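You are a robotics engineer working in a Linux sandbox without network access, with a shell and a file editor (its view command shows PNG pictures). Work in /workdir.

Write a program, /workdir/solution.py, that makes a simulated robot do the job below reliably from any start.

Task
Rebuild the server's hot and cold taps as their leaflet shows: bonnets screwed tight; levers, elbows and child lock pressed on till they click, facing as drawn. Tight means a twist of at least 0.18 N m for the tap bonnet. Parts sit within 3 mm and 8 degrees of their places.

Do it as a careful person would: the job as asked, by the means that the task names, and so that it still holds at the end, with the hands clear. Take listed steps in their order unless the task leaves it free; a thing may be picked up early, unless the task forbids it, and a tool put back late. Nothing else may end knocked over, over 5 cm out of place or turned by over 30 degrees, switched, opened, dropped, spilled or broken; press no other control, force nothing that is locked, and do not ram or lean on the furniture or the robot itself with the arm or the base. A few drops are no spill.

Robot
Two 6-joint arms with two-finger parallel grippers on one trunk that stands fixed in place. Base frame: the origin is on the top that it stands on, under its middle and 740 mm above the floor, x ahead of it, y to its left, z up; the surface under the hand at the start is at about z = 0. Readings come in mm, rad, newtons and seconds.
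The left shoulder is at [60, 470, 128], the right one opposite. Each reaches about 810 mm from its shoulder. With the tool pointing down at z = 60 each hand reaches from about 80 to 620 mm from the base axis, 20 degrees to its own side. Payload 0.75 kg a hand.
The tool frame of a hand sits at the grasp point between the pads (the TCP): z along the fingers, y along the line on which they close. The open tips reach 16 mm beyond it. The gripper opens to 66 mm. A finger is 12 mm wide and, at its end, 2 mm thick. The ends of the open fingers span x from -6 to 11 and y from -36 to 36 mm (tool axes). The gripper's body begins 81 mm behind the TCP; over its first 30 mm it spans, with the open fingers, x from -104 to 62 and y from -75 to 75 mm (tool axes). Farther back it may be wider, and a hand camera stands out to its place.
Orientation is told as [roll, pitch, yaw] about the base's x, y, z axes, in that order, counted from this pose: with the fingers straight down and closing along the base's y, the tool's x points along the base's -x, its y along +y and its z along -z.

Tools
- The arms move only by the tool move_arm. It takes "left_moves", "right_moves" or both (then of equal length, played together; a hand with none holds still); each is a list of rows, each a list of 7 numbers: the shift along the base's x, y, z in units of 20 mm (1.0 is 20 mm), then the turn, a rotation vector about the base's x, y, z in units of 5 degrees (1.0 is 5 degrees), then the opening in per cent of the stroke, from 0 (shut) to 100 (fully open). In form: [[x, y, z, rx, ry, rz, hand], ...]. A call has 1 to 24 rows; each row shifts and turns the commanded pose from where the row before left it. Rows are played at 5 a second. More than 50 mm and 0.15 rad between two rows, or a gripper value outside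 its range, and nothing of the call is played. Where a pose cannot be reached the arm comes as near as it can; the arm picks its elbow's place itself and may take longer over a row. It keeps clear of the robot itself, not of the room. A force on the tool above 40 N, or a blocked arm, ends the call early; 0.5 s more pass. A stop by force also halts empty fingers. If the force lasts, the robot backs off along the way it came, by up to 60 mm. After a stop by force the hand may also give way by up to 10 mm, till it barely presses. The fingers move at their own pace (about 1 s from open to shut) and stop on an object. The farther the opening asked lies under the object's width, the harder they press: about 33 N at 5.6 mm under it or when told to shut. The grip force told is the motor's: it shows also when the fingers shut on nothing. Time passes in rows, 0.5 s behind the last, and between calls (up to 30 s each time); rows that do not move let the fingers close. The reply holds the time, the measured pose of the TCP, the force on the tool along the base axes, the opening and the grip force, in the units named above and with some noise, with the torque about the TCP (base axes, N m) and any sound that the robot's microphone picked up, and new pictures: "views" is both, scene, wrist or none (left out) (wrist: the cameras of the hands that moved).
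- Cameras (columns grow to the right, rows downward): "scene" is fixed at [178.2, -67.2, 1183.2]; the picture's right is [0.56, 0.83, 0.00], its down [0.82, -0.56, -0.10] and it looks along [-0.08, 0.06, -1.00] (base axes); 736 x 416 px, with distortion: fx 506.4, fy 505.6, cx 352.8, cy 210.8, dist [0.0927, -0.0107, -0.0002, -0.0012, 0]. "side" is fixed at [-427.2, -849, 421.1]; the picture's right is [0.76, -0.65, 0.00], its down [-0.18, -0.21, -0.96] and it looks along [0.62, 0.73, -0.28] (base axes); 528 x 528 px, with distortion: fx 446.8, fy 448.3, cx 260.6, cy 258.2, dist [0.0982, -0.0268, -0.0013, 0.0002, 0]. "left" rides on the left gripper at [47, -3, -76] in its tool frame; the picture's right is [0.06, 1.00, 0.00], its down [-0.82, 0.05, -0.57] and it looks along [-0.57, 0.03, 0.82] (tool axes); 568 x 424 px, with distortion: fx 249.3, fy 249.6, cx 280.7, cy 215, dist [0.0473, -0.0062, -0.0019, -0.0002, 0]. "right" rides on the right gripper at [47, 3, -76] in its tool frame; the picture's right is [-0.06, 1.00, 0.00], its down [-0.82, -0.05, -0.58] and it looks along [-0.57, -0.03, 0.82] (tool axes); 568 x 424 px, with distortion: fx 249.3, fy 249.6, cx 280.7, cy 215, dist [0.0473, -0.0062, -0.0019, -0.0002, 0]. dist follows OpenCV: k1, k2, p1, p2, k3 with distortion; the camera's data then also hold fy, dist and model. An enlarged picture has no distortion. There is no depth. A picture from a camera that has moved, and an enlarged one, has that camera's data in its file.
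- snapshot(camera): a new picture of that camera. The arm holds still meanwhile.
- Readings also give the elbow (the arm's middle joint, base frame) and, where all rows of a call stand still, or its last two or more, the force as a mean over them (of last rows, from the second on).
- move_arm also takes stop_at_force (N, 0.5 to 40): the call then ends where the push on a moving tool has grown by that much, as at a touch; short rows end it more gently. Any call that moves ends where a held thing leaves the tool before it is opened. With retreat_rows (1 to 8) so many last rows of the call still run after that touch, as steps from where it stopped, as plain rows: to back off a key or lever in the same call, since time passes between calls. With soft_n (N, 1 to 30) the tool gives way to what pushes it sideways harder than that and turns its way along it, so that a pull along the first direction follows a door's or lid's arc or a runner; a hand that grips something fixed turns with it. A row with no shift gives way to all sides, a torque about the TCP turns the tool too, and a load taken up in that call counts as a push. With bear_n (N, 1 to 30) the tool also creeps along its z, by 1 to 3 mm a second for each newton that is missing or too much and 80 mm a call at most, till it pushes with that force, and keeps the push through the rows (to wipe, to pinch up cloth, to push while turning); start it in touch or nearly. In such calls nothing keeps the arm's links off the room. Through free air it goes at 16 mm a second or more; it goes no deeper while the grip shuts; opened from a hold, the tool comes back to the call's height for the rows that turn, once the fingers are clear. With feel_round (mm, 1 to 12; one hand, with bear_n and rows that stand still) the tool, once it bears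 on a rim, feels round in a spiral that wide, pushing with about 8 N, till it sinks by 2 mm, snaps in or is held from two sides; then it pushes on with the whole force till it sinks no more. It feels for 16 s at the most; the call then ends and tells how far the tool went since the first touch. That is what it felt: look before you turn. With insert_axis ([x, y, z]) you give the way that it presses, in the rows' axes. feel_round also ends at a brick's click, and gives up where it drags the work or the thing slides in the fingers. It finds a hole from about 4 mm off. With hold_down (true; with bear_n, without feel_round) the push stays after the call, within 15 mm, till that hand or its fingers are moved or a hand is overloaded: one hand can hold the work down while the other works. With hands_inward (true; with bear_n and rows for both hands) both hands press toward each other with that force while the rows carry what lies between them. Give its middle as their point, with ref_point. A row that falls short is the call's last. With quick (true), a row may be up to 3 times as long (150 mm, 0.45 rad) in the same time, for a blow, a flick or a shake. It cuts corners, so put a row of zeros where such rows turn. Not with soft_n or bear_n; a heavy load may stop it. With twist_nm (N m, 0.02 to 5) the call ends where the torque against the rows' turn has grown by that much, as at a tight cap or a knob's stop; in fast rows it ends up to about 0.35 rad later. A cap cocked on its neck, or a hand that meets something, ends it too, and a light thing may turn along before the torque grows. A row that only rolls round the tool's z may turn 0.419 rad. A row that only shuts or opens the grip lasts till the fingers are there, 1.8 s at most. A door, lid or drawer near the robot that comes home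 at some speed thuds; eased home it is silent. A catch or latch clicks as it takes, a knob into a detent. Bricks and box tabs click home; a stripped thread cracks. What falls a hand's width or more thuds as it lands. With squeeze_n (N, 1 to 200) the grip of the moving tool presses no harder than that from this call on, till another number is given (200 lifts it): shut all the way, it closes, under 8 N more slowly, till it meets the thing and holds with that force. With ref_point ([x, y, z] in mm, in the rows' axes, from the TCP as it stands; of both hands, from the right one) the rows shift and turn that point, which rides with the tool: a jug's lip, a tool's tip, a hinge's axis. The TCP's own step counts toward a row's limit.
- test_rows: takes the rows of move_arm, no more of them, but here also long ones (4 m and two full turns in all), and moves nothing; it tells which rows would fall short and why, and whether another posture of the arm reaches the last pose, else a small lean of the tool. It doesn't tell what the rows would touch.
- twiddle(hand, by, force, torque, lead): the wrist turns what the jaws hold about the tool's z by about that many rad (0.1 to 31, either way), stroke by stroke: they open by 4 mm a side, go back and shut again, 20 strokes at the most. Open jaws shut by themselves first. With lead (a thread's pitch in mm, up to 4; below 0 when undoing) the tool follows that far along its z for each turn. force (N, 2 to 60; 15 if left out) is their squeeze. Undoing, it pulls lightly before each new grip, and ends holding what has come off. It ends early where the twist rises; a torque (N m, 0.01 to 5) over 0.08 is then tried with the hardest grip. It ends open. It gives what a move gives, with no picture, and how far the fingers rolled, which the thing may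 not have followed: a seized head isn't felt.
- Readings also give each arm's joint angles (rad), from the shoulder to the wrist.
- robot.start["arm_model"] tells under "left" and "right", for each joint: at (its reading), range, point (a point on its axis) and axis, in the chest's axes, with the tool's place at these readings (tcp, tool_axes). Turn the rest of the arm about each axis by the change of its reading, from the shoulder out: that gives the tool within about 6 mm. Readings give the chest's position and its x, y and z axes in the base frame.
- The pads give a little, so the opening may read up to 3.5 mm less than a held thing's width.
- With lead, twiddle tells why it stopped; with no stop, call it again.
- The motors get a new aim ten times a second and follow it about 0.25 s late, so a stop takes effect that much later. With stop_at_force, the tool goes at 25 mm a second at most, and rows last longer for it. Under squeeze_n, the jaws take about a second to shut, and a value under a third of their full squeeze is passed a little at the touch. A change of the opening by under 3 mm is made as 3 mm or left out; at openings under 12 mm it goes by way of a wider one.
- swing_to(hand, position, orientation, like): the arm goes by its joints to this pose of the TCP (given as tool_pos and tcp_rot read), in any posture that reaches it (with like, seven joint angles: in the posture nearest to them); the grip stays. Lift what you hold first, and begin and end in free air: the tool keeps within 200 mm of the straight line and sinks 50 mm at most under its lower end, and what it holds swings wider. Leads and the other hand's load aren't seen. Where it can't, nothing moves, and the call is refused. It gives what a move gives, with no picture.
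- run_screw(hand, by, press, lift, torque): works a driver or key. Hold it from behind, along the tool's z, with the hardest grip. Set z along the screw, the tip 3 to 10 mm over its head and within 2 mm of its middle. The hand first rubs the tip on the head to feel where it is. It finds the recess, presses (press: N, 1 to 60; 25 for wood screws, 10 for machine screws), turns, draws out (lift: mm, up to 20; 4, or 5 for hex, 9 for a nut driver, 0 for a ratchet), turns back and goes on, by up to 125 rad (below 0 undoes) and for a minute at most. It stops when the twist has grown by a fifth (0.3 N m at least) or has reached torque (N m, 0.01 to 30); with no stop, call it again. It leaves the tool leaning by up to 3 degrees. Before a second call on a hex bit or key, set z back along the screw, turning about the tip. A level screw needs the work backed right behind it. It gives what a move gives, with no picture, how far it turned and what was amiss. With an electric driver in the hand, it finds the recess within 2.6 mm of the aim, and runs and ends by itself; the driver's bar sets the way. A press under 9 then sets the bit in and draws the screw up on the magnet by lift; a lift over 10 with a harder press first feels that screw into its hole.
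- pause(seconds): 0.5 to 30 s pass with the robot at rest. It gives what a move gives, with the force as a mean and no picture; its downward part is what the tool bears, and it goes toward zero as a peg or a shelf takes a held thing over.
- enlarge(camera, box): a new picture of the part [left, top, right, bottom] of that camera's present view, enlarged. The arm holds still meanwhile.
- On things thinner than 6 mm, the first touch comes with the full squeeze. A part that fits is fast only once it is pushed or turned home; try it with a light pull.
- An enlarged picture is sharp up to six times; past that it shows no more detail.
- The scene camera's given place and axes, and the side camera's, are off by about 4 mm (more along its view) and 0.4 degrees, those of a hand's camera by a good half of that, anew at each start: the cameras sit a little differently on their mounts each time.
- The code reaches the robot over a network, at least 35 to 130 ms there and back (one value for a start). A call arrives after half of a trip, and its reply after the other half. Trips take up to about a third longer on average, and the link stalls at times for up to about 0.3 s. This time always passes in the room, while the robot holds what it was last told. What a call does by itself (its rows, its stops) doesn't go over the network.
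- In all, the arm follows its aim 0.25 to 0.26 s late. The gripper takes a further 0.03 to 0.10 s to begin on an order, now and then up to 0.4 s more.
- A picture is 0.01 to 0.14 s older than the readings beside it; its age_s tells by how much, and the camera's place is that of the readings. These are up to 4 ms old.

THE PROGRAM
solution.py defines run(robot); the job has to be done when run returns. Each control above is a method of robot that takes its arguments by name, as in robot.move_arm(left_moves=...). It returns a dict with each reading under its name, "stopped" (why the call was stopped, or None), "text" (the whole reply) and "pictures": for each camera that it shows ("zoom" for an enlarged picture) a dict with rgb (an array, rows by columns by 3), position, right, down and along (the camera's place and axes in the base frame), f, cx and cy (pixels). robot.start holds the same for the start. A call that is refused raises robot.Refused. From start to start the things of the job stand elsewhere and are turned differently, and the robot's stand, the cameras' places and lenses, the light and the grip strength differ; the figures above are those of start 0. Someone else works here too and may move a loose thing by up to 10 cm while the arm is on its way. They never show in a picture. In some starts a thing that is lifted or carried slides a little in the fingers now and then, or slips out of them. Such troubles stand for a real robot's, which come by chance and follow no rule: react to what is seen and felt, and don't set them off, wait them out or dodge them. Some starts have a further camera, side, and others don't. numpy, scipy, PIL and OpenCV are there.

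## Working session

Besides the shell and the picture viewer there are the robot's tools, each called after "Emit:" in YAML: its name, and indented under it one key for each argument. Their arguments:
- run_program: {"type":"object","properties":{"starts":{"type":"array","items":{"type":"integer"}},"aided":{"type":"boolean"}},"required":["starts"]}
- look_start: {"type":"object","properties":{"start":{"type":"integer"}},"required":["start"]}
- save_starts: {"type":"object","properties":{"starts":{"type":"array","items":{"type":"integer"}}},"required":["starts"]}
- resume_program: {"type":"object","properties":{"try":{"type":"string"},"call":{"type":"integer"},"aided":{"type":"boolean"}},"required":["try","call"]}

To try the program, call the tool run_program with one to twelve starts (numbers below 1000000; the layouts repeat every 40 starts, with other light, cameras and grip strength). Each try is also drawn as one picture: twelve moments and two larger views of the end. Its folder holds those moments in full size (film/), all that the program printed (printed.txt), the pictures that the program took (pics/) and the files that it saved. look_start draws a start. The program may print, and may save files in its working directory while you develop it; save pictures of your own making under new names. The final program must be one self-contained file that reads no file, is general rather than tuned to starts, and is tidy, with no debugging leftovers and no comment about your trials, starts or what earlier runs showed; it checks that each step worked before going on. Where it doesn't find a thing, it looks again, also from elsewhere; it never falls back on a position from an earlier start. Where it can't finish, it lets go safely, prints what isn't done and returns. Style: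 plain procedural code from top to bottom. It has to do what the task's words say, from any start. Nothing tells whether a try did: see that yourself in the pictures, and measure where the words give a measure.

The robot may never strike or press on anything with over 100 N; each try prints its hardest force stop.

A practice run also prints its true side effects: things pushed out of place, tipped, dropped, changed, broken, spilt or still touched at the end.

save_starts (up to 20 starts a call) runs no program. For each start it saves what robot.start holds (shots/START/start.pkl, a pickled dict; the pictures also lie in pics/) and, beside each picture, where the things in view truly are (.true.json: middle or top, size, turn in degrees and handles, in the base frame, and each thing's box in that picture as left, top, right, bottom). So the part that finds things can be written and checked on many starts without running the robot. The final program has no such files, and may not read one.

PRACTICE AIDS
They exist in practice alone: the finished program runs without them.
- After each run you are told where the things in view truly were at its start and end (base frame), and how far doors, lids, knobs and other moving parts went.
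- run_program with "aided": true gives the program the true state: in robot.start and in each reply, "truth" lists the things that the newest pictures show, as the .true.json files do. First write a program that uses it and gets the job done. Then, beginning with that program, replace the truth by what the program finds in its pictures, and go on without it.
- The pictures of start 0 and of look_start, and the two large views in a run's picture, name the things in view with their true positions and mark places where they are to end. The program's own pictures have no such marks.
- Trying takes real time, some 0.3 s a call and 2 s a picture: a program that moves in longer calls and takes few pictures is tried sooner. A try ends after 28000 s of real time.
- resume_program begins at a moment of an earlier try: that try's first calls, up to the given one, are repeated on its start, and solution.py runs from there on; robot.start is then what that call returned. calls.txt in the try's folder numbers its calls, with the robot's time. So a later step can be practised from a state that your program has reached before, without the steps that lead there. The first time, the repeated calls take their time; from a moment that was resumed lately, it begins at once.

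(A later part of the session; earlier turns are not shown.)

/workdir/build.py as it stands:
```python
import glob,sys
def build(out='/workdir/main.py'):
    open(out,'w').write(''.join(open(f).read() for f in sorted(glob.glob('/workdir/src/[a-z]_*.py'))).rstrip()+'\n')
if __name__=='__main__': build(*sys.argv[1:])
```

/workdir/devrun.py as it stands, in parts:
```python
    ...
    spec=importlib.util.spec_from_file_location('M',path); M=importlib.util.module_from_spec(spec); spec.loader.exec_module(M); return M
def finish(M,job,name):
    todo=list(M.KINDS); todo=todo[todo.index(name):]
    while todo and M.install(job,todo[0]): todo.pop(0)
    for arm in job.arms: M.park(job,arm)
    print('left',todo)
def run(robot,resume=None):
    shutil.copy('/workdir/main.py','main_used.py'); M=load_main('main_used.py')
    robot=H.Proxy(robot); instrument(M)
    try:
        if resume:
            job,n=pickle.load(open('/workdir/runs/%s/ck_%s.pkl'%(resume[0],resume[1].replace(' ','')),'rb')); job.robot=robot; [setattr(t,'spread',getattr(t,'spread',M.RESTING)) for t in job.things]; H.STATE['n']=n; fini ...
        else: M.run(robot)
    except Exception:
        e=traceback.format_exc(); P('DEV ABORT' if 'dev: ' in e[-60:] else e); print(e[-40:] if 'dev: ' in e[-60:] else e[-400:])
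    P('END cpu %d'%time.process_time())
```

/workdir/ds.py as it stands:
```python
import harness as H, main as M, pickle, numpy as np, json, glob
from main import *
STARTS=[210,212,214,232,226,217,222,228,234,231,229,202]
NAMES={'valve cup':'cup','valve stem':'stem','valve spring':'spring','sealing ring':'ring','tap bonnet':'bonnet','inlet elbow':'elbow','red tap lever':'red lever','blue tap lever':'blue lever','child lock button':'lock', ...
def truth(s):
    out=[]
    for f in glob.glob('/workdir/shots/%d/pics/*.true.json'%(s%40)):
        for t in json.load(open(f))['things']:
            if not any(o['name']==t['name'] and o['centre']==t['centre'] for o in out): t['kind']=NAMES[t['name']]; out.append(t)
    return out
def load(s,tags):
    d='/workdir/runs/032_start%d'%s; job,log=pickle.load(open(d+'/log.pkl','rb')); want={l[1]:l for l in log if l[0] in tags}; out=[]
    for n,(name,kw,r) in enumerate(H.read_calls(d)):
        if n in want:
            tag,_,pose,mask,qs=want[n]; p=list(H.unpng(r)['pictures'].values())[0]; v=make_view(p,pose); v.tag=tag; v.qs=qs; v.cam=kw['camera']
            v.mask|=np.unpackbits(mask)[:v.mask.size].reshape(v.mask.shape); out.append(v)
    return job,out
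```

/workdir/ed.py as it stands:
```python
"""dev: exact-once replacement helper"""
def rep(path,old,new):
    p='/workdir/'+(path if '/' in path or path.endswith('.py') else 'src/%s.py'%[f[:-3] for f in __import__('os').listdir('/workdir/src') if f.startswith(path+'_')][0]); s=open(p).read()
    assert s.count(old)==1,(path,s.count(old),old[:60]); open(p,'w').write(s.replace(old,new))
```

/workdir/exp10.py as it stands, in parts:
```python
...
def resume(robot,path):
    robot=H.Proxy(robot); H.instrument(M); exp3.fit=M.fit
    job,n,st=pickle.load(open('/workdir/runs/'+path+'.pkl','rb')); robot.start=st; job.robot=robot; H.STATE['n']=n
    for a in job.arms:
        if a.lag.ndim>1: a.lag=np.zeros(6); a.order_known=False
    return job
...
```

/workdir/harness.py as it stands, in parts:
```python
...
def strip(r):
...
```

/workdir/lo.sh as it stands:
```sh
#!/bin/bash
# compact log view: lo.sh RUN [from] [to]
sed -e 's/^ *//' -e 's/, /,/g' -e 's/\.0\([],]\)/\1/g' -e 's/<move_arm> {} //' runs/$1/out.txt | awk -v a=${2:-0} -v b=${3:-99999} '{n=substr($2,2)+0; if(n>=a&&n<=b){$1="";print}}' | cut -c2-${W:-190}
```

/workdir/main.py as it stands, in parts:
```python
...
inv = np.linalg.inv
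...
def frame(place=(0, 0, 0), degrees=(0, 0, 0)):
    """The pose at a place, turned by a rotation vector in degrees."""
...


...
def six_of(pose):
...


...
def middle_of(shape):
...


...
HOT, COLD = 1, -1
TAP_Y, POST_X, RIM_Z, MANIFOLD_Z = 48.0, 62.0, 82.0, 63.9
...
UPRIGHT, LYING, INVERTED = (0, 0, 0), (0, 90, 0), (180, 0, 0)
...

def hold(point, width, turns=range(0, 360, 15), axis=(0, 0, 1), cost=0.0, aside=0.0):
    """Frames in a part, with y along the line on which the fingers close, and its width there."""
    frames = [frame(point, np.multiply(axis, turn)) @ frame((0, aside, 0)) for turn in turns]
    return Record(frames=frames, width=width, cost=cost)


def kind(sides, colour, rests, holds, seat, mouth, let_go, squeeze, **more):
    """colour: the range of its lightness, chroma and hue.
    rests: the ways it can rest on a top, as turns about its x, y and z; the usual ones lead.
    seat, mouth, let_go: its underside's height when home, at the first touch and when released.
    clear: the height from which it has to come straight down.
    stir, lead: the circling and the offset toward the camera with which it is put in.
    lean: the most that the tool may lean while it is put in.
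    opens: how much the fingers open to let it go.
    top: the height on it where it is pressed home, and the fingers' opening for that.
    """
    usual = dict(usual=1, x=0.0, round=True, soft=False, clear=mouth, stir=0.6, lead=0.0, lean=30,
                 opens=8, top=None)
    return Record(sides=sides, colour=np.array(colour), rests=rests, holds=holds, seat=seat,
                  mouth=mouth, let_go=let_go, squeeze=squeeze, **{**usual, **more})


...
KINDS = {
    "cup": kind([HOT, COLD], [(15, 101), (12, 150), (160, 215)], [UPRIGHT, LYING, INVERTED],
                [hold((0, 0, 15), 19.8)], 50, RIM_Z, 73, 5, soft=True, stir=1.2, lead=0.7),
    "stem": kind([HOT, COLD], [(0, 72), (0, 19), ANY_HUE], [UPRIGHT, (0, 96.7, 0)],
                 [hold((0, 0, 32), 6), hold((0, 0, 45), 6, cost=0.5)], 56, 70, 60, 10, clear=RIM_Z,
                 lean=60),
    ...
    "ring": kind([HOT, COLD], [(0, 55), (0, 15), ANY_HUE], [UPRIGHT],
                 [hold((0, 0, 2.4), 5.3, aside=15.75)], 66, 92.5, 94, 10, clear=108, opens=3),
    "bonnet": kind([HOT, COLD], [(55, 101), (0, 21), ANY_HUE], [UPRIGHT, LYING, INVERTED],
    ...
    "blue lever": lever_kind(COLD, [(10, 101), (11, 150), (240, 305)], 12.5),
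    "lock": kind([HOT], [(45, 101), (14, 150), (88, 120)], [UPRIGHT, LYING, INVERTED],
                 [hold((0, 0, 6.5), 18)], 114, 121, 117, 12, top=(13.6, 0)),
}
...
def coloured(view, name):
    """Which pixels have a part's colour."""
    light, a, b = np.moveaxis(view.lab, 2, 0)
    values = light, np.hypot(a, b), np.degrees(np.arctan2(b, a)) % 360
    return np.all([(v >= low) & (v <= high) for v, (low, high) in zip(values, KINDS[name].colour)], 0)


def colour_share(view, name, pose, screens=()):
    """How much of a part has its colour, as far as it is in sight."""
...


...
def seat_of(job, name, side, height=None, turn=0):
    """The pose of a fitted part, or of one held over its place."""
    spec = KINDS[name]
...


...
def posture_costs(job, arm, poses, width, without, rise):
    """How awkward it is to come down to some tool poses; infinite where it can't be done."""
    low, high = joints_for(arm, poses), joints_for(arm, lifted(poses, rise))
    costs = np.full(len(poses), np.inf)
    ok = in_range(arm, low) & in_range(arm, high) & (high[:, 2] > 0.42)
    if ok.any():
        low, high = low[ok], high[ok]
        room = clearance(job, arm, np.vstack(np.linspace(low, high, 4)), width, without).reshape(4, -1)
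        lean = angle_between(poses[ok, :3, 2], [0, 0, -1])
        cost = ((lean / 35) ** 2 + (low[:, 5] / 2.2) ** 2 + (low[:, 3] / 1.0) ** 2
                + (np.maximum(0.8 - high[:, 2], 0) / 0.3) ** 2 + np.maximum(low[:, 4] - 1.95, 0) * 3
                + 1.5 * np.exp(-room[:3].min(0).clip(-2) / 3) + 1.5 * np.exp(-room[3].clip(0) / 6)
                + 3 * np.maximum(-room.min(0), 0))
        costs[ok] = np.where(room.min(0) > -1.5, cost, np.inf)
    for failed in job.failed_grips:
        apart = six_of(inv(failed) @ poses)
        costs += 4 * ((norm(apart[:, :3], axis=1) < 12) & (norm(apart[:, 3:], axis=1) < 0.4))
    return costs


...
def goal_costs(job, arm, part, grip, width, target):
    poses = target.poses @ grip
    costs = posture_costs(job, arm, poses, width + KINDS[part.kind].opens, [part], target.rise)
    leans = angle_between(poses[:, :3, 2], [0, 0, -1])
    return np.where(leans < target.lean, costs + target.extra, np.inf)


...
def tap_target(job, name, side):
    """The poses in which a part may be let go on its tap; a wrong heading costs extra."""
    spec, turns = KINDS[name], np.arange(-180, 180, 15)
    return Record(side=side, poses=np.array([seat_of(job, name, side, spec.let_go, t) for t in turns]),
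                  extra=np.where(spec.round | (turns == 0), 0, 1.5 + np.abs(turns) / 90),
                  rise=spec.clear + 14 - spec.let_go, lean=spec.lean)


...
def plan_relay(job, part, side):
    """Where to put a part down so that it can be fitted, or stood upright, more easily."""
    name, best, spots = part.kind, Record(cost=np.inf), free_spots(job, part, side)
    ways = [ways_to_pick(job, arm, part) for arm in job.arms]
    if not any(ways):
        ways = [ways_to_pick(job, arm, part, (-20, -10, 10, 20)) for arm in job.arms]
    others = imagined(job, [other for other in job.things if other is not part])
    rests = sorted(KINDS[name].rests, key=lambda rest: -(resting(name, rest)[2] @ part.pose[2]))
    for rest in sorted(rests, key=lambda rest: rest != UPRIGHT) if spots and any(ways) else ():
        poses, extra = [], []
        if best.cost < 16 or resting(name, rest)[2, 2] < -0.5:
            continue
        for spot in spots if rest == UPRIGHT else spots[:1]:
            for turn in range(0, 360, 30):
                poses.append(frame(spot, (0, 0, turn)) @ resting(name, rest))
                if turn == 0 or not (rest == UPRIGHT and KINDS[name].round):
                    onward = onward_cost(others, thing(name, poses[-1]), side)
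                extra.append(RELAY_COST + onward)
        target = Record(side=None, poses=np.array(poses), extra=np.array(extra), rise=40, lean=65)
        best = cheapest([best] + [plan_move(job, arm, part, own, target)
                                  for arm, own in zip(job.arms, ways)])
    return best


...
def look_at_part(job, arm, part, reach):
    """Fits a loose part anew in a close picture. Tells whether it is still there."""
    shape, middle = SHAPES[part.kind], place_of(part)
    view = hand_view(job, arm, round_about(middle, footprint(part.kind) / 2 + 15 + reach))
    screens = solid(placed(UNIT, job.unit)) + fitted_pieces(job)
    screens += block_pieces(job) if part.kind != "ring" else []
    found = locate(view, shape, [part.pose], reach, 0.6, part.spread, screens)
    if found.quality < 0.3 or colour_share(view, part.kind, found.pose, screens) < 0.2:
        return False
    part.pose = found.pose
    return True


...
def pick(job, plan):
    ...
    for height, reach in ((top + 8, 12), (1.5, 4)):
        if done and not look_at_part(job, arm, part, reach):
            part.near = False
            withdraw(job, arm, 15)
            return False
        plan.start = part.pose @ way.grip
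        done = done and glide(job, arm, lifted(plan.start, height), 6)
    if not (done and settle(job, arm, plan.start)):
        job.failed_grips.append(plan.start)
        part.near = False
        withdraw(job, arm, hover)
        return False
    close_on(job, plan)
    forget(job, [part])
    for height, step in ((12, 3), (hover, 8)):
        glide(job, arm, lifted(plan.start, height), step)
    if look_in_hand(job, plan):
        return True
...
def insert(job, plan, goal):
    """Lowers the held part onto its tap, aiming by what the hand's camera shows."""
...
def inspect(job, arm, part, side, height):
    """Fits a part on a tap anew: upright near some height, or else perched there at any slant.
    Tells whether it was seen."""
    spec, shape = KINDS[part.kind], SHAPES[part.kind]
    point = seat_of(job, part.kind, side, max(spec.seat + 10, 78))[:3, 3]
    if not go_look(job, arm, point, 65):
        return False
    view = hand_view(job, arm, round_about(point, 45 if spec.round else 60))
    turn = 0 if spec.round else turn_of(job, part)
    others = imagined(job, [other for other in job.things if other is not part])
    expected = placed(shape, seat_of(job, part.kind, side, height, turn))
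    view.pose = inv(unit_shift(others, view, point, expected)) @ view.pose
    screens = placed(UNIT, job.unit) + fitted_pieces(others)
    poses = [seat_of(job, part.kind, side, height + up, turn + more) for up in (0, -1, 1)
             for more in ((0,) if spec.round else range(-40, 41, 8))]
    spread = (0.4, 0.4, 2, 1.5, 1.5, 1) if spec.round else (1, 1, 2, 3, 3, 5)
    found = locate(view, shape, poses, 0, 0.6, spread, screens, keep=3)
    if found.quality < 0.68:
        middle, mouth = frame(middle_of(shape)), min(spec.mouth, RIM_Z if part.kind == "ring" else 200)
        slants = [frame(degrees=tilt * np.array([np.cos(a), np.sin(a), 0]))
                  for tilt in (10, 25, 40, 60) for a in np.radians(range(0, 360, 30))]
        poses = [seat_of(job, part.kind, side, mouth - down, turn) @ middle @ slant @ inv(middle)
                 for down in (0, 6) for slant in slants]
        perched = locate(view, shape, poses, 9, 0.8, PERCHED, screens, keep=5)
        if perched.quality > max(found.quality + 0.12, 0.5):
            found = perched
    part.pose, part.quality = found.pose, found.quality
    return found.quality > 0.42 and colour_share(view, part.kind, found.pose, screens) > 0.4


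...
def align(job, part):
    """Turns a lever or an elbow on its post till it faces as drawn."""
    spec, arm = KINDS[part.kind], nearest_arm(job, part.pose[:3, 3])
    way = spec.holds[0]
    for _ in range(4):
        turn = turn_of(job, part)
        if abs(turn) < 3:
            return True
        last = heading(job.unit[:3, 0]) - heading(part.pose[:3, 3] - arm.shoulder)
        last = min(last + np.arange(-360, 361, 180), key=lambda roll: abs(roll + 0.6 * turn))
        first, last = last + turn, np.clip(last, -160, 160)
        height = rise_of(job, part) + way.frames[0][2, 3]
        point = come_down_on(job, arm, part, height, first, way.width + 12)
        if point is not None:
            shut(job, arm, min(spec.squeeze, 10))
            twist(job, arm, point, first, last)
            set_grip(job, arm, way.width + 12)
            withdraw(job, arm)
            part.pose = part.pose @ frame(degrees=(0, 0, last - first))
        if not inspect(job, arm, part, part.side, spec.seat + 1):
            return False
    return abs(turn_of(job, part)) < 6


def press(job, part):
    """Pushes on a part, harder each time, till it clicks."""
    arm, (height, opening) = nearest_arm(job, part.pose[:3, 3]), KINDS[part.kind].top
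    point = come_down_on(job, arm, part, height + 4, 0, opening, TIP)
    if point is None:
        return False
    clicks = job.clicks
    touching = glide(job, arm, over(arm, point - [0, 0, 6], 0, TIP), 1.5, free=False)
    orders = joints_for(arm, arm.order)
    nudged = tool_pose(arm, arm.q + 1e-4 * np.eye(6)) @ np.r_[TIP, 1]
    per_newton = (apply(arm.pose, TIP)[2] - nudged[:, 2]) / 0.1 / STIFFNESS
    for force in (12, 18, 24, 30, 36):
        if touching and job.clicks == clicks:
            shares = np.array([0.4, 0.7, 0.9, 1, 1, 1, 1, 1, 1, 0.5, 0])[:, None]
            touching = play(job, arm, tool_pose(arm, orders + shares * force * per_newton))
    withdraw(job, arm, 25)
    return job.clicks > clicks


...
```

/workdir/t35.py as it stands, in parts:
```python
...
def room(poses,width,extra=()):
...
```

View /workdir/tmp/a.png

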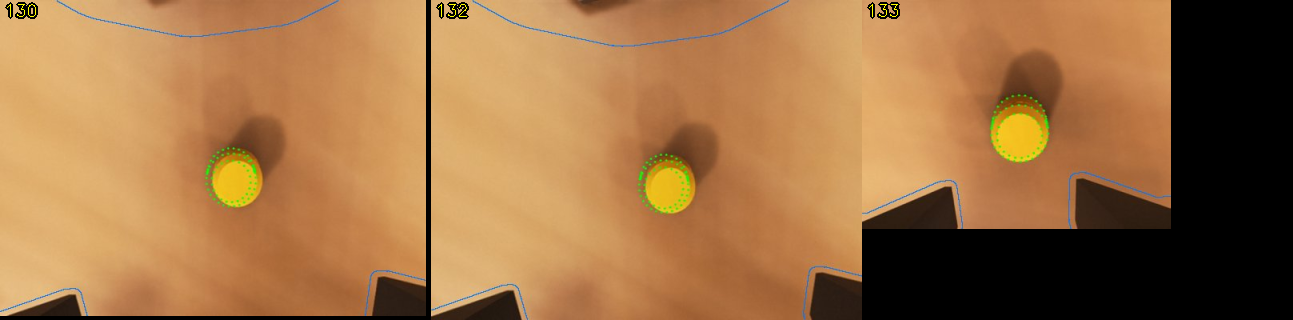

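```bash
cd /workdir && grep -B3 -h "robot's body" runs/03[0-9]*/out.txt | sed -e 's/^ *//' -e 's/, /,/g' | cut -c1-200 | grep -v "look \|closer" | head -30; ./lo.sh 035_start3 482 620 | grep -v "look\|held\|closer" | cut -c1-170
```

```text
747.4 #482 STEP elbow cpu 74
747.4 #482 == elbow[163,314,10] q1.05 up-0.0n side None left cost 12.8 4.4 sort [1,-60,0] q [-0.3,-0.2,2.7,-0.7,0.9,-1.0]
760.1 #485   <move_arm> {} left hand out of reach,approached as far as the arm can: row 6 (row 6: the arm would meet the robot's body; short by 6.0 mm and 0.0 rad)
--
775.1 #489 == elbow[164,315,10] q1.08 up-0.0n side None left cost 13.0 7.7 sort [1,45,0] q [-0.1,-0.1,2.8,-0.9,1.0,2.5]
790.4 #492   <move_arm> {} left hand out of reach,approached as far as the arm can: row 3 (row 3: the arm would meet the robot's body; short by 5.0 mm and 0.0 rad)
--
815.8 #496 == elbow[164,316,10] q1.09 up-0.0n side None left cost 16.8 8.4 sort [1,-60,0] q [-0.3,-0.2,2.7,-0.7,0.9,-1.0]
844.7 #500   <move_arm> {} left hand out of reach,approached as far as the arm can: row 6 (row 6: the arm would meet the robot's body; short by 6.0 mm and 0.0 rad)
--
870.0 #504 == elbow[164,315,10] q1.09 up-0.0n side None left cost 17.1 11.8 sort [1,45,0] q [-0.1,-0.1,2.8,-0.9,1.0,2.5]
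899.5 #507   <move_arm> {} left hand out of reach,approached as far as the arm can: row 2 (row 2: the arm would meet the robot's body; short by 3.0 mm and 0.0 rad)
#482 INSPECT bonnet 1 True q0.80 col0.99 [-0,0.4,-0.5] tilt0 turn0 us q0.84 [0.2,-0.5,0] pic85 TRUE [292,88] z[71,94] yaw-173 tilt0
#482 SCREWED True
#482 STEP elbow cpu 74
#482 == elbow[163,314,10] q1.05 up-0.0n side None left cost 12.8 4.4 sort [1,-60,0] q [-0.3,-0.2,2.7,-0.7,0.9,-1]
#485 left hand out of reach,approached as far as the arm can: row 6 (row 6: the arm would meet the robot's body; short by 6.0 mm and 0.0 rad)
#487 MOVE FAILED
#489 == elbow[164,315,10] q1.08 up-0.0n side None left cost 13.0 7.7 sort [1,45,0] q [-0.1,-0.1,2.8,-0.9,1,2.5]
#492 left hand out of reach,approached as far as the arm can: row 3 (row 3: the arm would meet the robot's body; short by 5.0 mm and 0.0 rad)
#494 MOVE FAILED
#496 == elbow[164,316,10] q1.09 up-0.0n side None left cost 16.8 8.4 sort [1,-60,0] q [-0.3,-0.2,2.7,-0.7,0.9,-1]
#500 left hand out of reach,approached as far as the arm can: row 6 (row 6: the arm would meet the robot's body; short by 6.0 mm and 0.0 rad)
#502 MOVE FAILED
#504 == elbow[164,315,10] q1.09 up-0.0n side None left cost 17.1 11.8 sort [1,45,0] q [-0.1,-0.1,2.8,-0.9,1,2.5]
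#507 left hand out of reach,approached as far as the arm can: row 2 (row 2: the arm would meet the robot's body; short by 3.0 mm and 0.0 rad)
#509 MOVE FAILED
#511 == elbow[164,315,10] q1.10 up-0.0n side None left cost 17.4 2.2 sort [2,-8,0] q [-1,-0.3,2.7,0,0.8,-0.7]
#519 grip w25.3 f7.2 miss [1,0.1]
#528 put down [5,150,11] TRUE [17,142] z[-3,19] yaw-90 tilt90
#530 == elbow[21,139,10] q1.08 up-0.0n side None left cost 11.2 5.9 sort [1,45,0] q [-1.2,0.4,2,-0.8,1.2,2.3]
#539 grip w32.5 f9.4 miss [0.8,0.3]
#548 put down [150,140,0] TRUE [156,142] z[0,28] yaw-90 tilt0
#550 == elbow[161,141,15] q0.92n side 1 left cost 0.6 0.4 sort [0,0,0] q [-1.3,0.2,2.1,-0,0.9,-1.3]
#558 grip w14.8 f9.4 miss [1.2,1.3]
#568 lowered True us q0.73 [-0.2,0.8,-1.2] from [-0,-0.4,-0.4] to [0.4,-0.4,1.9] dF [8,-7,8] w17.5 lean 0
#572 INSPECT elbow 1 True q0.85 col0.94 [-0.5,0.2,2] tilt0 turn-2 us q0.64 [-0.1,0.5,-1.8] pic109 TRUE [364,87] z[65,93] yaw-92 tilt0
#577 down on elbow left h32.0 roll0 True us q0.70 [0.1,0.5,-1]
#579 play True tipz 90.7 [-7.4,9.9,4.6]
#580 heard: snap
#580 play True tipz 89.6 [-5.4,7.3,0.7]
#581 PRESSED elbow True
#584 == elbow[185,-201,10] q1.09 up-0.0n side None right cost 11.4 6.0 sort [1,45,0] q [1.6,0.3,2.1,-0.7,1.3,2.4]
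#592 grip w34.4 f5.1 miss [0.8,1.1]
#603 put down [435,-348,0] TRUE [436,-338] z[0,28] yaw-30 tilt0
#605 == elbow[441,-339,14] q0.91n side -1 right cost 0.5 0.1 sort [0,0,0] q [0.3,0.3,1.9,-0,1,-0.7]
#614 grip w15.6 f6.1 miss [1,0.5]
```

```bash
cd /workdir && python - <<'E'
from ed import rep
# colours: several ranges
rep('b','''    """colour: the range of its lightness, chroma and hue.''','''    """colour: one or more ranges of its lightness, chroma and hue.''')
rep('b','colour=np.array(colour), rests','colour=np.reshape(colour, (-1, 3, 2)), rests')
rep('b','''    "lock": kind([HOT], [(45, 101), (14, 150), (88, 120)], [UPRIGHT, LYING, INVERTED],
                 [hold((0, 0, 6.5), 18)], 114, 121, 117, 12, top=(13.6, 0)),''',
'''    "lock": kind([HOT], [(45, 101), (14, 150), (88, 120), (30, 101), (48, 150), (70, 120)],
                 [UPRIGHT, LYING, INVERTED], [hold((0, 0, 6.5), 18)], 114, 121, 117, 12,
                 top=(13.6, 0)),''')
rep('g','''    values = light, np.hypot(a, b), np.degrees(np.arctan2(b, a)) % 360
    return np.all([(v >= low) & (v <= high) for v, (low, high) in zip(values, KINDS[name].colour)], 0)''',
'''    values = np.dstack([light, np.hypot(a, b), np.degrees(np.arctan2(b, a)) % 360])
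    return np.any([((values >= limits[:, 0]) & (values <= limits[:, 1])).all(2)
                   for limits in KINDS[name].colour], 0)''')
rep('j','''    if found.quality < 0.3 or colour_share(view, part.kind, found.pose, screens) < 0.2:''',
'''    if found.quality < (0.3 if colour_share(view, part.kind, found.pose, screens) > 0.2 else 0.65):''')
rep('k','''    return found.quality > 0.42 and colour_share(view, part.kind, found.pose, screens) > 0.4''',
'''    return found.quality > (0.42 if colour_share(view, part.kind, found.pose, screens) > 0.4 else 0.7)''')
# ring
rep('b','''def hold(point, width, turns=range(0, 360, 15), axis=(0, 0, 1), cost=0.0, aside=0.0):
    """Frames in a part, with y along the line on which the fingers close, and its width there."""
    frames = [frame(point, np.multiply(axis, turn)) @ frame((0, aside, 0)) for turn in turns]''',
'''def hold(point, width, turns=range(0, 360, 15), axis=(0, 0, 1), cost=0.0, aside=np.eye(4)):
    """Frames in a part, with y along the line on which the fingers close, and its width there."""
    frames = [frame(point, np.multiply(axis, turn)) @ aside for turn in turns]''')
rep('b','''[hold((0, 0, 2.4), 5.3, aside=15.75)], 66, 92.5, 94, 10, clear=108, opens=3),''',
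'''[hold((0, 0, 3.4), 5.3, aside=frame((0, 15.9, 0), (-7, 0, 0)))], 66, RIM_Z, 80.5, 10,
                 clear=108, opens=3, stir=1.0),''')
rep('k','''middle, mouth = frame(middle_of(shape)), min(spec.mouth, RIM_Z if part.kind == "ring" else 200)''','''middle = frame(middle_of(shape))''')
rep('k','''seat_of(job, part.kind, side, mouth - down, turn)''','''seat_of(job, part.kind, side, spec.mouth - down, turn)''')
rep('h','''    costs = posture_costs(job, arm, poses, width + KINDS[part.kind].opens, [part], target.rise)''',
'''    costs = posture_costs(job, arm, poses, width + KINDS[part.kind].opens, [part] + target.yielding,
                          target.rise)''')
rep('h','''                  rise=spec.clear + 14 - spec.let_go, lean=spec.lean)''','''                  rise=spec.clear + 14 - spec.let_go, lean=spec.lean,
                  yielding=[part for part in job.things if name == "ring" and part.side == side])''')
rep('h','''extra=np.array(extra), rise=40, lean=65)''','''extra=np.array(extra), rise=40, lean=65,
                        yielding=[])''')
# failed grips, folded elbow
rep('h','''    for failed in job.failed_grips:
        apart = six_of(inv(failed) @ poses)
        costs += 4 * (''','''    for failed, penalty in job.failed_grips:
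        apart = six_of(inv(failed) @ poses)
        costs += penalty * (''')
rep('h','''                + 1.5 * np.exp(-room[:3]''','''                + (np.maximum(low[:, 2] - 2.5, 0) / 0.2) ** 2 * (0.5 + lean / 20)
                + 1.5 * np.exp(-room[:3]''')
rep('j','''        job.failed_grips.append(plan.start)
        part.near = False''','''        job.failed_grips.append((plan.start, 4 if done else 20))
        part.near = False''')
rep('j','''    job.failed_grips.append(plan.start)
    put_back''','''    job.failed_grips.append((plan.start, 4))
    put_back''')
rep('k','for force in (12, 18, 24, 30, 36):','for force in (20, 30, 38, 46):')
rep('k','if abs(turn) < 3:','if abs(turn) < 2.5:')
rep('devrun.py',"H.STATE['n']=n; finish","job.failed_grips=[]; H.STATE['n']=n; finish")
E
python build.py; grep -h "STEP" runs/035_start6/out.txt runs/035_start2/out.txt runs/035_start1/out.txt; cat > solution.py <<'E'
import sys; sys.path.insert(0,'/workdir')
import devrun
def run(robot): devrun.run(robot,('035_start3','lock'))
E
```

```text
  57.0 #42 STEP cup cpu 36
 165.9 #97 STEP stem cpu 43
 246.4 #151 STEP spring cpu 51
 328.2 #206 STEP ring cpu 56
  56.7 #39 STEP cup cpu 36
 166.4 #98 STEP stem cpu 44
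 243.4 #156 STEP spring cpu 50
 322.3 #211 STEP ring cpu 57
 409.8 #274 STEP bonnet cpu 66
 769.0 #503 STEP elbow cpu 78
1061.0 #664 STEP red lever cpu 143
1130.3 #708 STEP blue lever cpu 146
1201.8 #757 STEP lock cpu 151
  57.2 #42 STEP cup cpu 37
 164.0 #89 STEP stem cpu 45
 248.8 #144 STEP spring cpu 53
 318.5 #197 STEP ring cpu 59
 397.4 #256 STEP bonnet cpu 66
 793.2 #508 STEP elbow cpu 80
1082.6 #652 STEP red lever cpu 139
1165.6 #703 STEP blue lever cpu 144
1224.8 #741 STEP lock cpu 146
```

Emit:
resume_program:
  try: "035_start3"
  call: 756
  aided: true

```text
start 3: the program ran to its end; ended at 1400 s after 39 calls; force stops 1, the hardest at 40 N; side effects: none; picture: runs/036_start3/film.png
truly, at the start (base frame, mm): valve cup middle [86.0, 312.0, 10.0], turned 78.0 degrees; valve stem middle [387.0, -87.0, 26.0], turned 92.0 degrees; valve spring middle [78.0, 120.0, 8.0], turned 3.0 degrees; sealing ring middle [386.0, 354.0, 21.0], turned -97.0 degrees; valve cup middle [218.0, -123.0, 10.0], turned 130.0 degrees; valve stem middle [237.0, -182.0, 26.0], turned -75.0 degrees; valve spring middle [431.0, 9.0, 8.0], turned -178.0 degrees; sealing ring middle [356.0, -236.0, 21.0], turned -95.0 degrees; tap bonnet middle [184.0, -55.0, 12.0], turned -10.0 degrees; red tap lever middle [444.0, -102.0, 13.0], turned 20.0 degrees; inlet elbow middle [160.0, 315.0, 8.0], turned -19.0 degrees; tap bonnet middle [170.0, 10.0, 12.0], turned -131.0 degrees; blue tap lever middle [254.0, 212.0, 10.0], turned -122.0 degrees; inlet elbow middle [181.0, -202.0, 8.0], turned 64.0 degrees; child lock button middle [463.0, -211.0, 7.0], turned 153.0 degrees; tap parts block middle [380.0, 306.0, 10.0], turned -97.0 degrees
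truly, at the end (base frame, mm): valve cup middle [292.0, 88.0, 60.0], turned 98.0 degrees; valve stem middle [292.0, 88.0, 82.0], turned 107.0 degrees; valve spring middle [291.0, 88.0, 81.0], turned 44.0 degrees; sealing ring middle [292.0, 89.0, 69.0], turned -90.0 degrees; valve cup middle [292.0, -8.0, 60.0], turned 132.0 degrees; valve stem middle [292.0, -8.0, 82.0], turned -74.0 degrees; valve spring middle [292.0, -8.0, 81.0], turned 166.0 degrees; sealing ring middle [291.0, -7.0, 69.0], turned -91.0 degrees; tap bonnet middle [292.0, -8.0, 83.0], turned -25.0 degrees; red tap lever middle [272.0, 87.0, 108.0], turned -88.0 degrees; inlet elbow middle [364.0, 87.0, 78.0], turned -92.0 degrees; tap bonnet middle [292.0, 88.0, 83.0], turned -173.0 degrees; blue tap lever middle [272.0, -8.0, 104.0], turned -91.0 degrees; inlet elbow middle [364.0, -7.0, 78.0], turned -84.0 degrees; child lock button middle [292.0, 88.0, 121.0], turned -178.0 degrees; tap parts block middle [380.0, 306.0, 10.0], turned -97.0 degrees
left []
```

```bash
cd /workdir && ./lo.sh 036_start3 | cut -c1-170; ./lo.sh 035_start3 614 660 | grep -v "look\|held\|closer" | cut -c1-150; cat > solution.py <<'E'
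import sys; sys.path.insert(0,'/workdir')
import devrun
def run(robot): devrun.run(robot,('035_start6','ring'),'bonnet')
E
python - <<'E'
from ed import rep
rep('devrun.py','''def finish(M,job,name):
    todo=list(M.KINDS); todo=todo[todo.index(name):]''','''def finish(M,job,name,stop=None):
    todo=list(M.KINDS); todo=todo[todo.index(name):todo.index(stop) if stop else None]''')
rep('devrun.py','def run(robot,resume=None):','def run(robot,resume=None,stop=None):')
rep('devrun.py','finish(M,job,resume[1])','finish(M,job,resume[1],stop)')
E
```

```text
#756 STEP lock cpu 1
#758 closer lock[467,-212,7] q0.84 -> ['lock[468,-212,7] q1.06n'] pic1
#758 == lock[468,-212,7] q1.06n side 1 right cost 1.7 1.1 sort [0,-22,0] q [0.6,0.4,1.8,-0,0.5,0.1]
#760 look True q0.84 col0.82 d [-1,0.1,-0] pic2
#762 look True q0.84 col0.47 d [-0.1,0.2,-0] pic3
#765 grip w17.3 f9.8 miss [0.3,0.9]
#768 held q0.91 w17.3 d [-0.3,0.1,0.2] [0,0,0] pic4
#770 held q0.90 w17.3 d [0.1,-0.1,0.1] [0,0,0] pic5
#772 held q0.89 w17.3 d [0,0,-0.1] [0,0,0] pic6
#779 lowered True us q0.80 [-0.2,0.2,-0.4] from [0.1,0.3,-1.3] to [-0.2,-0.6,-0.7] dF [-6,-14,2] w17.3 lean 22
#783 INSPECT lock 1 True q0.91 col0.65 [0,-0.2,1.3] tilt0 turn0 us q0.84 [-0.1,0.1,-0] pic7 TRUE [292,88] z[115,129] yaw-178 tilt0
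#790 down on lock left h17.6 roll0 True us q0.88 [0.4,-0.4,-0.1]
#792 play True tipz 127.1 [-3.4,4,-4.3]
#793 heard: snap
#793 play True tipz 126.3 [-0.6,1.7,-2.7]
#794 PRESSED lock True
#795 END cpu 3
#614 grip w15.6 f6.1 miss [1,0.5]
#625 lowered True us q0.72 [-0.3,-0.2,-0.4] from [-0.4,-0,0.5] to [1.6,-0,5.7] dF [13,17,-2] w17.3 lean 1
#629 INSPECT elbow -1 True q0.83 col0.93 [-0.9,0.2,4.8] tilt12 turn3 us q0.73 [0,-0.8,0.5] pic121 TRUE [366,-8] z[63,99] yaw-86 tilt13
#629 == elbow[371,-7,81] q1.50n side -1 right cost 0.9 0.3 sort [0,-15,0] q [1,0.7,0.9,-0,1.5,0.9]
#640 grip w17.7 f8.2 miss [0.7,1.3]
#654 lowered True us q0.73 [-0.6,0.1,-0.4] from [-0.6,-0,0.5] to [-0.6,0.1,0.2] dF [2,0,0] w17.5 lean 13
#658 INSPECT elbow -1 True q0.84 col0.79 [-0.7,0.3,1.1] tilt0 turn2 us q0.71 [-0.2,-0.4,0.2] pic127 TRUE [364,-8] z[65,93] yaw-88 tilt0
```

View /workdir/runs/036_start3/film.png

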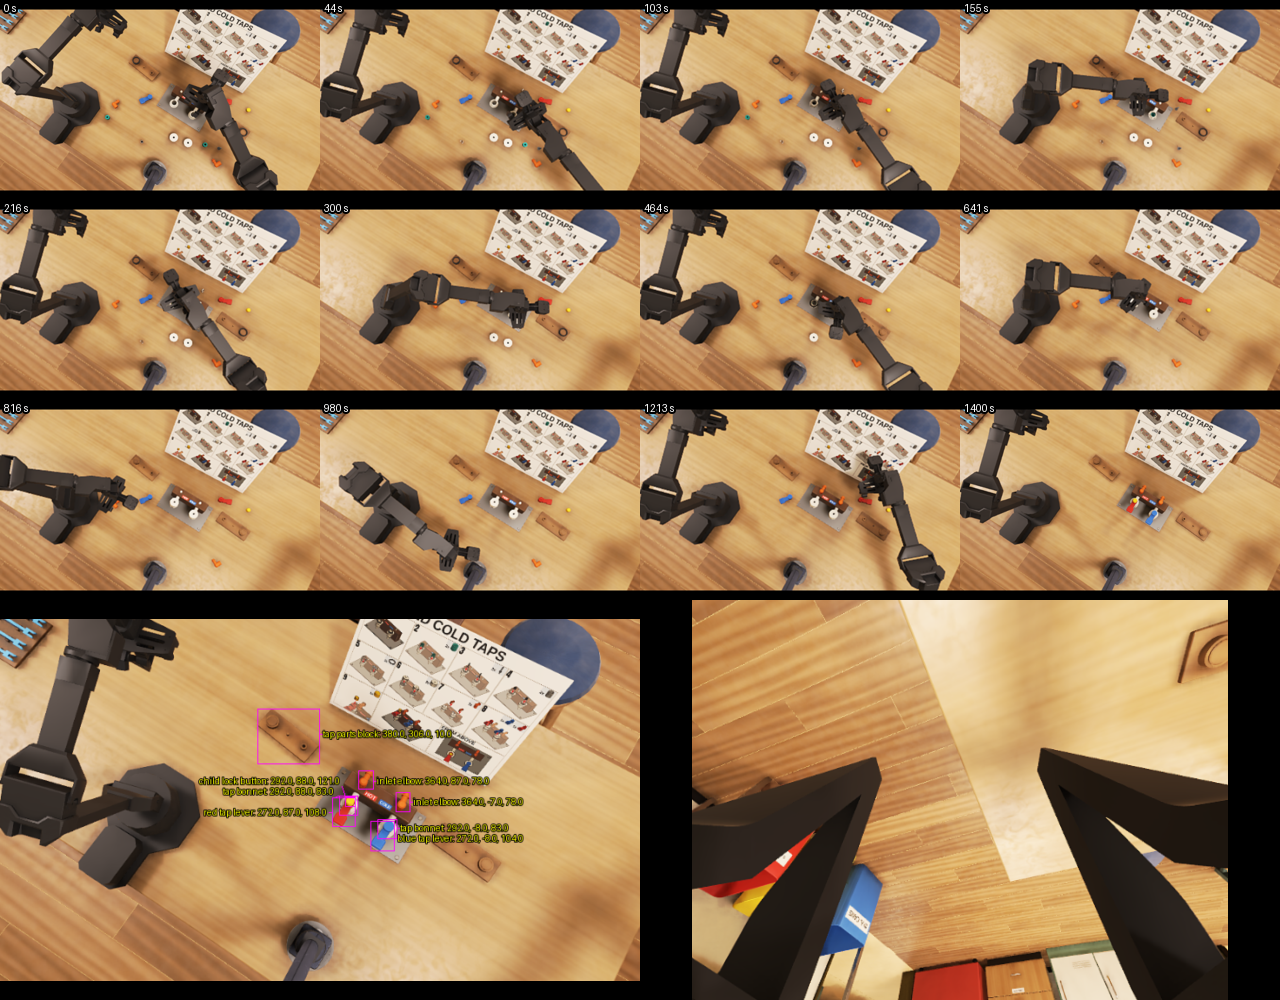

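Emit:
resume_program:
  try: "035_start6"
  call: 206
  aided: true

```text
start 6: the program ran to its end; ended at 408 s after 52 calls; force stops 0; side effects: none; picture: runs/037_start6/film.png
truly, at the start (base frame, mm): valve cup middle [378.0, 65.0, 10.0], turned 74.0 degrees; valve stem middle [149.0, -106.0, 26.0], turned -179.0 degrees; valve spring middle [365.0, 190.0, 8.0], turned -38.0 degrees; sealing ring middle [300.0, 284.0, 21.0], turned -116.0 degrees; valve cup middle [42.0, -147.0, 10.0], turned -127.0 degrees; valve stem middle [370.0, 133.0, 26.0], turned -46.0 degrees; valve spring middle [215.0, -389.0, 8.0], turned -117.0 degrees; sealing ring middle [217.0, -296.0, 21.0], turned -94.0 degrees; tap bonnet middle [415.0, 10.0, 12.0], turned 98.0 degrees; red tap lever middle [128.0, -203.0, 13.0], turned -116.0 degrees; inlet elbow middle [122.0, 204.0, 8.0], turned -20.0 degrees; tap bonnet middle [409.0, -358.0, 12.0], turned 129.0 degrees; blue tap lever middle [386.0, -97.0, 10.0], turned 50.0 degrees; inlet elbow middle [313.0, -164.0, 8.0], turned -12.0 degrees; child lock button middle [162.0, 6.0, 7.0], turned 80.0 degrees; tap parts block middle [221.0, -249.0, 10.0], turned -94.0 degrees
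truly, at the end (base frame, mm): valve cup middle [241.0, 38.0, 60.0], turned 43.0 degrees; valve stem middle [241.0, -58.0, 82.0], turned 165.0 degrees; valve spring middle [242.0, 38.0, 81.0], turned -51.0 degrees; sealing ring middle [242.0, 38.0, 69.0], turned -153.0 degrees; valve cup middle [242.0, -58.0, 60.0], turned -154.0 degrees; valve stem middle [242.0, 38.0, 82.0], turned -63.0 degrees; valve spring middle [241.0, -58.0, 81.0], turned -92.0 degrees; sealing ring middle [242.0, -58.0, 69.0], turned -78.0 degrees; tap bonnet middle [415.0, 10.0, 12.0], turned 98.0 degrees; red tap lever middle [128.0, -203.0, 13.0], turned -116.0 degrees; inlet elbow middle [122.0, 204.0, 8.0], turned -20.0 degrees; tap bonnet middle [409.0, -358.0, 12.0], turned 129.0 degrees; blue tap lever middle [386.0, -97.0, 10.0], turned 50.0 degrees; inlet elbow middle [313.0, -164.0, 8.0], turned -12.0 degrees; child lock button middle [162.0, 6.0, 7.0], turned 80.0 degrees; tap parts block middle [221.0, -249.0, 10.0], turned -94.0 degrees
left []
```

```bash
cd /workdir && ./lo.sh 037_start6 | cut -c1-170
```

```text
#206 STEP ring cpu 0
#208 closer ring[309,284,20] q0.82 -> ['ring[224,-298,20] q0.84','ring[307,285,21] q0.98n'] pic1
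#208 == ring[307,285,21] q0.98n side 1 left cost 2.1 0.6 sort [0,0,0] q [-0.5,0.1,2.2,-0.2,0.9,0.1]
#210 look True q0.84 col1.00 d [-0.4,0.7,-0.4] pic2
#212 look True q0.81 col1.00 d [-0.1,0.2,-0.2] pic3
#215 grip w4.6 f10.7 miss [0.6,0.5]
#218 held q0.54 w4.8 d [-0.2,0.1,-0.5] [0,0,0] pic4
#220 held q0.58 w4.8 d [0.2,-0.1,-0.4] [0,0,0] pic5
#222 held q0.55 w4.8 d [0,0,-0.1] [1,0,0] pic6
#224 held q0.59 w4.8 d [-0,0,0.1] [0,1,0] pic7
#227 lowered True us q0.77 [-0.6,0.2,-0] from [-0.4,-0.3,0.9] to [-0.7,0.9,-0.8] dF [9,-14,13] w4.8 lean 5
#231 INSPECT ring 1 True q0.82 col0.96 [-0,-0.4,-0.8] tilt0 turn0 us q0.81 [-0.6,-0.4,0.8] pic8 TRUE [242,38] z[66,71] yaw-153 tilt0
#234 closer ring[224,-298,20] q0.84 -> ['ring[222,-296,22] q0.96n'] pic9
#234 == ring[222,-296,22] q0.96n side -1 right cost 2.0 0.6 sort [0,0,0] q [1,-0.2,2.5,-0.2,0.8,0.1]
#236 look True q0.75 col1.00 d [-0.9,0.5,0.3] pic10
#238 look True q0.80 col0.99 d [0.1,0.1,-0.4] pic11
#241 grip w4.3 f31.2 miss [1.8,0.4]
#244 held q0.58 w4.6 d [-0.8,0.2,-0.3] [0,2,-1] pic12
#246 held q0.54 w4.6 d [0.3,-0.1,-0.7] [1,2,0] pic13
#248 held q0.51 w4.6 d [0,0,0.1] [0,0,0] pic14
#250 held q0.57 w4.6 d [0,-0,-0.1] [0,0,0] pic15
#253 lowered True us q0.86 [-1,0.5,0.3] from [0.4,0.1,0.3] to [0,0.1,0.1] dF [2,11,10] w4.6 lean 6
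#257 INSPECT ring -1 True q0.83 col1.00 [0.2,0.2,-0.7] tilt0 turn0 us q0.82 [-0.7,0.5,0.8] pic16 TRUE [242,-58] z[66,71] yaw-78 tilt0
#258 END cpu 6
```

```bash
cd /workdir; cat t31.py; cat cases.py | head -60
```

```text
from ds import *
import time,sys,os
from multiprocessing import Pool
def things(s):
    f='tmp/things%d.pkl'%s
    if os.path.exists(f): return pickle.load(open(f,'rb'))
    job,vs=load(s,('scene','tile','close')); job.dropped=set()
    sc=vs[0]; f0=locate(sc,UNIT,[job.unit],15,2,(15,15,5,.5,.5,2)); fix=job.unit@inv(f0.pose); sc.pose=fix@sc.pose
    g=locate(sc,SHAPES['leaflet'],[frame((x,y,0),(0,0,a)) for x in (400,500) for y in (-150,0,150) for a in range(-12,13,3)],85,6,(15,15,.1,.01,.01,5),keep=5)
    job.things=[thing('leaflet',g.pose,doubt=10)]
    for v in vs[1:]:
        for a,(q,w) in zip(job.arms,v.qs): a.q=q
        if v.cam=='scene': v.pose=fix@v.pose
        scan(job,v)
    pickle.dump(job,open(f,'wb')); return job
STEPS=[(k,[HOT,COLD]) for k in('cup','stem','spring','ring','bonnet','elbow')]+[('red lever',[HOT]),('blue lever',[COLD]),('lock',[HOT])]
def one(s):
    job=things(s); job.failed_grips=[]; [setattr(b,'doubt',.5) for b in loose(job,'block')]; t0=time.process_time(); out=[]
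    job.things=[p for p in job.things if p.quality>.6 or p.kind=='block']
    for name,sides in STEPS:
        sides=list(sides); o=name+':'
        for k in range(8):
            if not sides: break
            if not loose(job,name): o+=' none'; break
            pl=choose_plan(job,name)
            if pl is None: o+=' NOPLAN%s'%[place_of(p).round().astype(int).tolist() for p in loose(job,name)]; break
            c=goal_costs(job,pl.arm,pl.part,pl.way.grip,pl.way.width,pl.target); g=pl.target.poses[c.argmin()]
            l=[int(angle_between((T@pl.way.grip)[:3,2],[0,0,-1])) for T in (pl.part.pose,g)]
            o+=' %s%.1f%s(%d,%d%s)'%('' if pl.target.side else 'R',pl.cost,'h%d'%pl.way.sort[0] if pl.way.sort[0] else '',*l,'t' if pl.target.side and pl.target.extra[c.argmin()] else '')
            if pl.target.side: pl.part.side=pl.target.side; pl.part.pose=seat_of(job,name,pl.part.side,71 if name=='bonnet' else None); pl.part.doubt=0; sides.remove(pl.part.side)
            else: pl.part.pose=g
        out.append(o)
    return '%d %ds '%(s,time.process_time()-t0)+' | '.join(out)
if __name__=='__main__':
  with Pool(2) as p:
    for r in p.imap(one,STARTS): print(r)
"""dev: replay a run and store the inputs of look_in_hand / look_at_part"""
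import sys,pickle,io,os,copy
import harness as H, devrun as D, numpy as np
def extract(run,upto=10**9):
    d='runs/'+run; M=D.load_main(d+'/main_used.py'); rb=H.Replay(d,io.StringIO()); out=[]; last={}
    hv=M.hand_view
    def hv2(*a,**k):
        v=hv(*a,**k); last['v']=v
        if H.STATE['n']>upto: raise H.Diverged('upto')
        return v
    M.hand_view=hv2
    lih=M.look_in_hand
    def lih2(job,plan,*a):
        c=dict(f='hand',run=run,kind=plan.part.kind,held=plan.held.copy(),q=plan.quality,ww=plan.way.width,pose=plan.arm.pose.copy(),w=plan.arm.width); r=lih(job,plan,*a)
        v=copy.copy(last['v']); v.responses={}; v.lab=None; c.update(view=v,n=H.STATE['n']); out.append(c); return r
    M.look_in_hand=lih2
    H.STATE['n']=0
    try: M.run(rb)
    except H.Diverged as e: print(run,e)
    pickle.dump(out,open(d+'/cases.pkl','wb'))
if __name__=='__main__': extract(sys.argv[1],int(sys.argv[2]))
```

```bash
cd /workdir && grep -n "STARTS\|^from\|^import" ds.py | head; ls tmp/things*.pkl | wc -l; timeout 570 python -u t31.py > tmp/t31.out 2>&1; wc -l tmp/t31.out; python - <<'E'
import re
for l in open('/workdir/tmp/t31.out'):
    s=l.split()[0]; parts=l.split(' ',2)[2].split(' | '); o=[]
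    for p in parts:
        cs=[float(x) for x in re.findall(r'R?(\d+\.\d)',p)]
        if 'NOPLAN' in p or 'none' in p or (cs and max(cs)>(16 if 'elbow' in p else 7)): o.append(p.strip())
    print(s,l.split()[1],' | '.join(o))
E
```

```text
1:import harness as H, main as M, pickle, numpy as np, json, glob
2:from main import *
3:STARTS=[210,212,214,232,226,217,222,228,234,231,229,202]
12
12 tmp/t31.out
210 42s elbow: R16.7h1(30,59) 0.3(0,0) R10.0h1(45,45) 0.6(0,0)
212 38s spring: 0.6(7,7) NOPLAN[[273, 7, 11]] | elbow: R16.8h2(2,2) R11.0h1(45,45) 0.4(0,0) R11.3h1(45,45) 0.3(0,0)
214 46s elbow: R17.0h2(2,2) R11.0h1(37,52) 0.5(0,0) R11.2h1(45,45) 0.3(0,0)
232 40s elbow: R11.2h1(45,45) 0.3(0,0) R19.6h2(17,17) R11.4h1(45,45) 0.5(0,0)
226 43s spring: 0.6(7,7) R10.0(0,0) 5.5(37,52) | elbow: R22.4h2(13,13) R11.6h1(30,59) 0.3(0,0) none
217 69s elbow: R17.3h2(2,2) R10.8h1(45,45) 0.3(0,0) R17.1h2(2,2) R11.8h1(45,45) 0.9(14,15)
222 45s spring: 0.5(7,7) R10.6(7,7) 5.8(37,52)
228 30s 
234 35s spring: 0.4(0,0) NOPLAN[[328, -60, 11]] | elbow: R13.0h1(30,59) 0.3(0,0) R17.4h2(5,5) R11.3h1(45,45) 0.3(0,0)
231 50s elbow: R17.5h1(5,5) R10.9h1(45,45) 0.5(0,0) R11.1h1(37,52) 0.5(0,0)
229 17s 
202 42s elbow: R11.5h1(45,45) 0.6(0,0) R17.5h2(2,2) R11.2h1(45,45) 0.4(0,0)
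```

```bash
cd /workdir && ls shots | tr '\n' ' '; ls shots/12 shots/12/pics 2>/dev/null; python - <<'E'
import json,glob
f=sorted(glob.glob('/workdir/shots/12/**/*scene.true.json',recursive=True))[0]
d=json.load(open(f)); print(type(d), d.keys() if isinstance(d,dict) else len(d))
t=d['things'] if isinstance(d,dict) else d
print(t[0]); print([x['name'] for x in t])
E
cat ds.py | head -30; ls tmp/*.pkl tmp/*.npy tmp/*.json 2>/dev/null | tr '\n' ' '
```

```text
0 1 10 11 12 13 14 15 16 17 18 19 2 20 21 22 23 24 25 26 27 28 29 3 30 31 32 33 34 35 36 37 38 39 4 5 6 7 8 9 shots/12:
pics
start.pkl

shots/12/pics:
000_left.json
000_left.png
000_left.true.json
000_right.json
000_right.png
000_right.true.json
000_scene.json
000_scene.png
000_scene.true.json
000_side.json
000_side.png
000_side.true.json
<class 'dict'> dict_keys(['time_s', 'things'])
{'name': 'valve cup', 'centre': [370.0, 149.0, 10.0], 'size': [20.0, 20.0, 20.0], 'yaw': -44.0, 'tilt': 0, 'foot_top_z': [0.0, 20.0], 'box': [219, 138, 231, 151]}
['valve cup', 'valve stem', 'valve spring', 'sealing ring', 'valve cup', 'valve stem', 'valve spring', 'sealing ring', 'tap bonnet', 'red tap lever', 'inlet elbow', 'tap bonnet', 'blue tap lever', 'inlet elbow', 'child lock button', 'tap leaflet']
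import harness as H, main as M, pickle, numpy as np, json, glob
from main import *
STARTS=[210,212,214,232,226,217,222,228,234,231,229,202]
NAMES={'valve cup':'cup','valve stem':'stem','valve spring':'spring','sealing ring':'ring','tap bonnet':'bonnet','inlet elbow':'elbow','red tap lever':'red lever','blue tap lever':'blue lever','child lock button':'lock','tap parts block':'block','tap leaflet':'leaflet'}
def truth(s):
    out=[]
    for f in glob.glob('/workdir/shots/%d/pics/*.true.json'%(s%40)):
        for t in json.load(open(f))['things']:
            if not any(o['name']==t['name'] and o['centre']==t['centre'] for o in out): t['kind']=NAMES[t['name']]; out.append(t)
    return out
def load(s,tags):
    d='/workdir/runs/032_start%d'%s; job,log=pickle.load(open(d+'/log.pkl','rb')); want={l[1]:l for l in log if l[0] in tags}; out=[]
    for n,(name,kw,r) in enumerate(H.read_calls(d)):
        if n in want:
            tag,_,pose,mask,qs=want[n]; p=list(H.unpng(r)['pictures'].values())[0]; v=make_view(p,pose); v.tag=tag; v.qs=qs; v.cam=kw['camera']
            v.mask|=np.unpackbits(mask)[:v.mask.size].reshape(v.mask.shape); out.append(v)
    return job,out
tmp/fing.pkl tmp/fix.pkl tmp/fixposes.pkl tmp/insp.pkl tmp/lag.pkl tmp/parts.pkl tmp/pp.pkl tmp/things202.pkl tmp/things210.pkl tmp/things212.pkl tmp/things214.pkl tmp/things217.pkl tmp/things222.pkl tmp/things226.pkl tmp/things228.pkl tmp/things229.pkl tmp/things231.pkl tmp/things232.pkl tmp/things234.pkl 
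```

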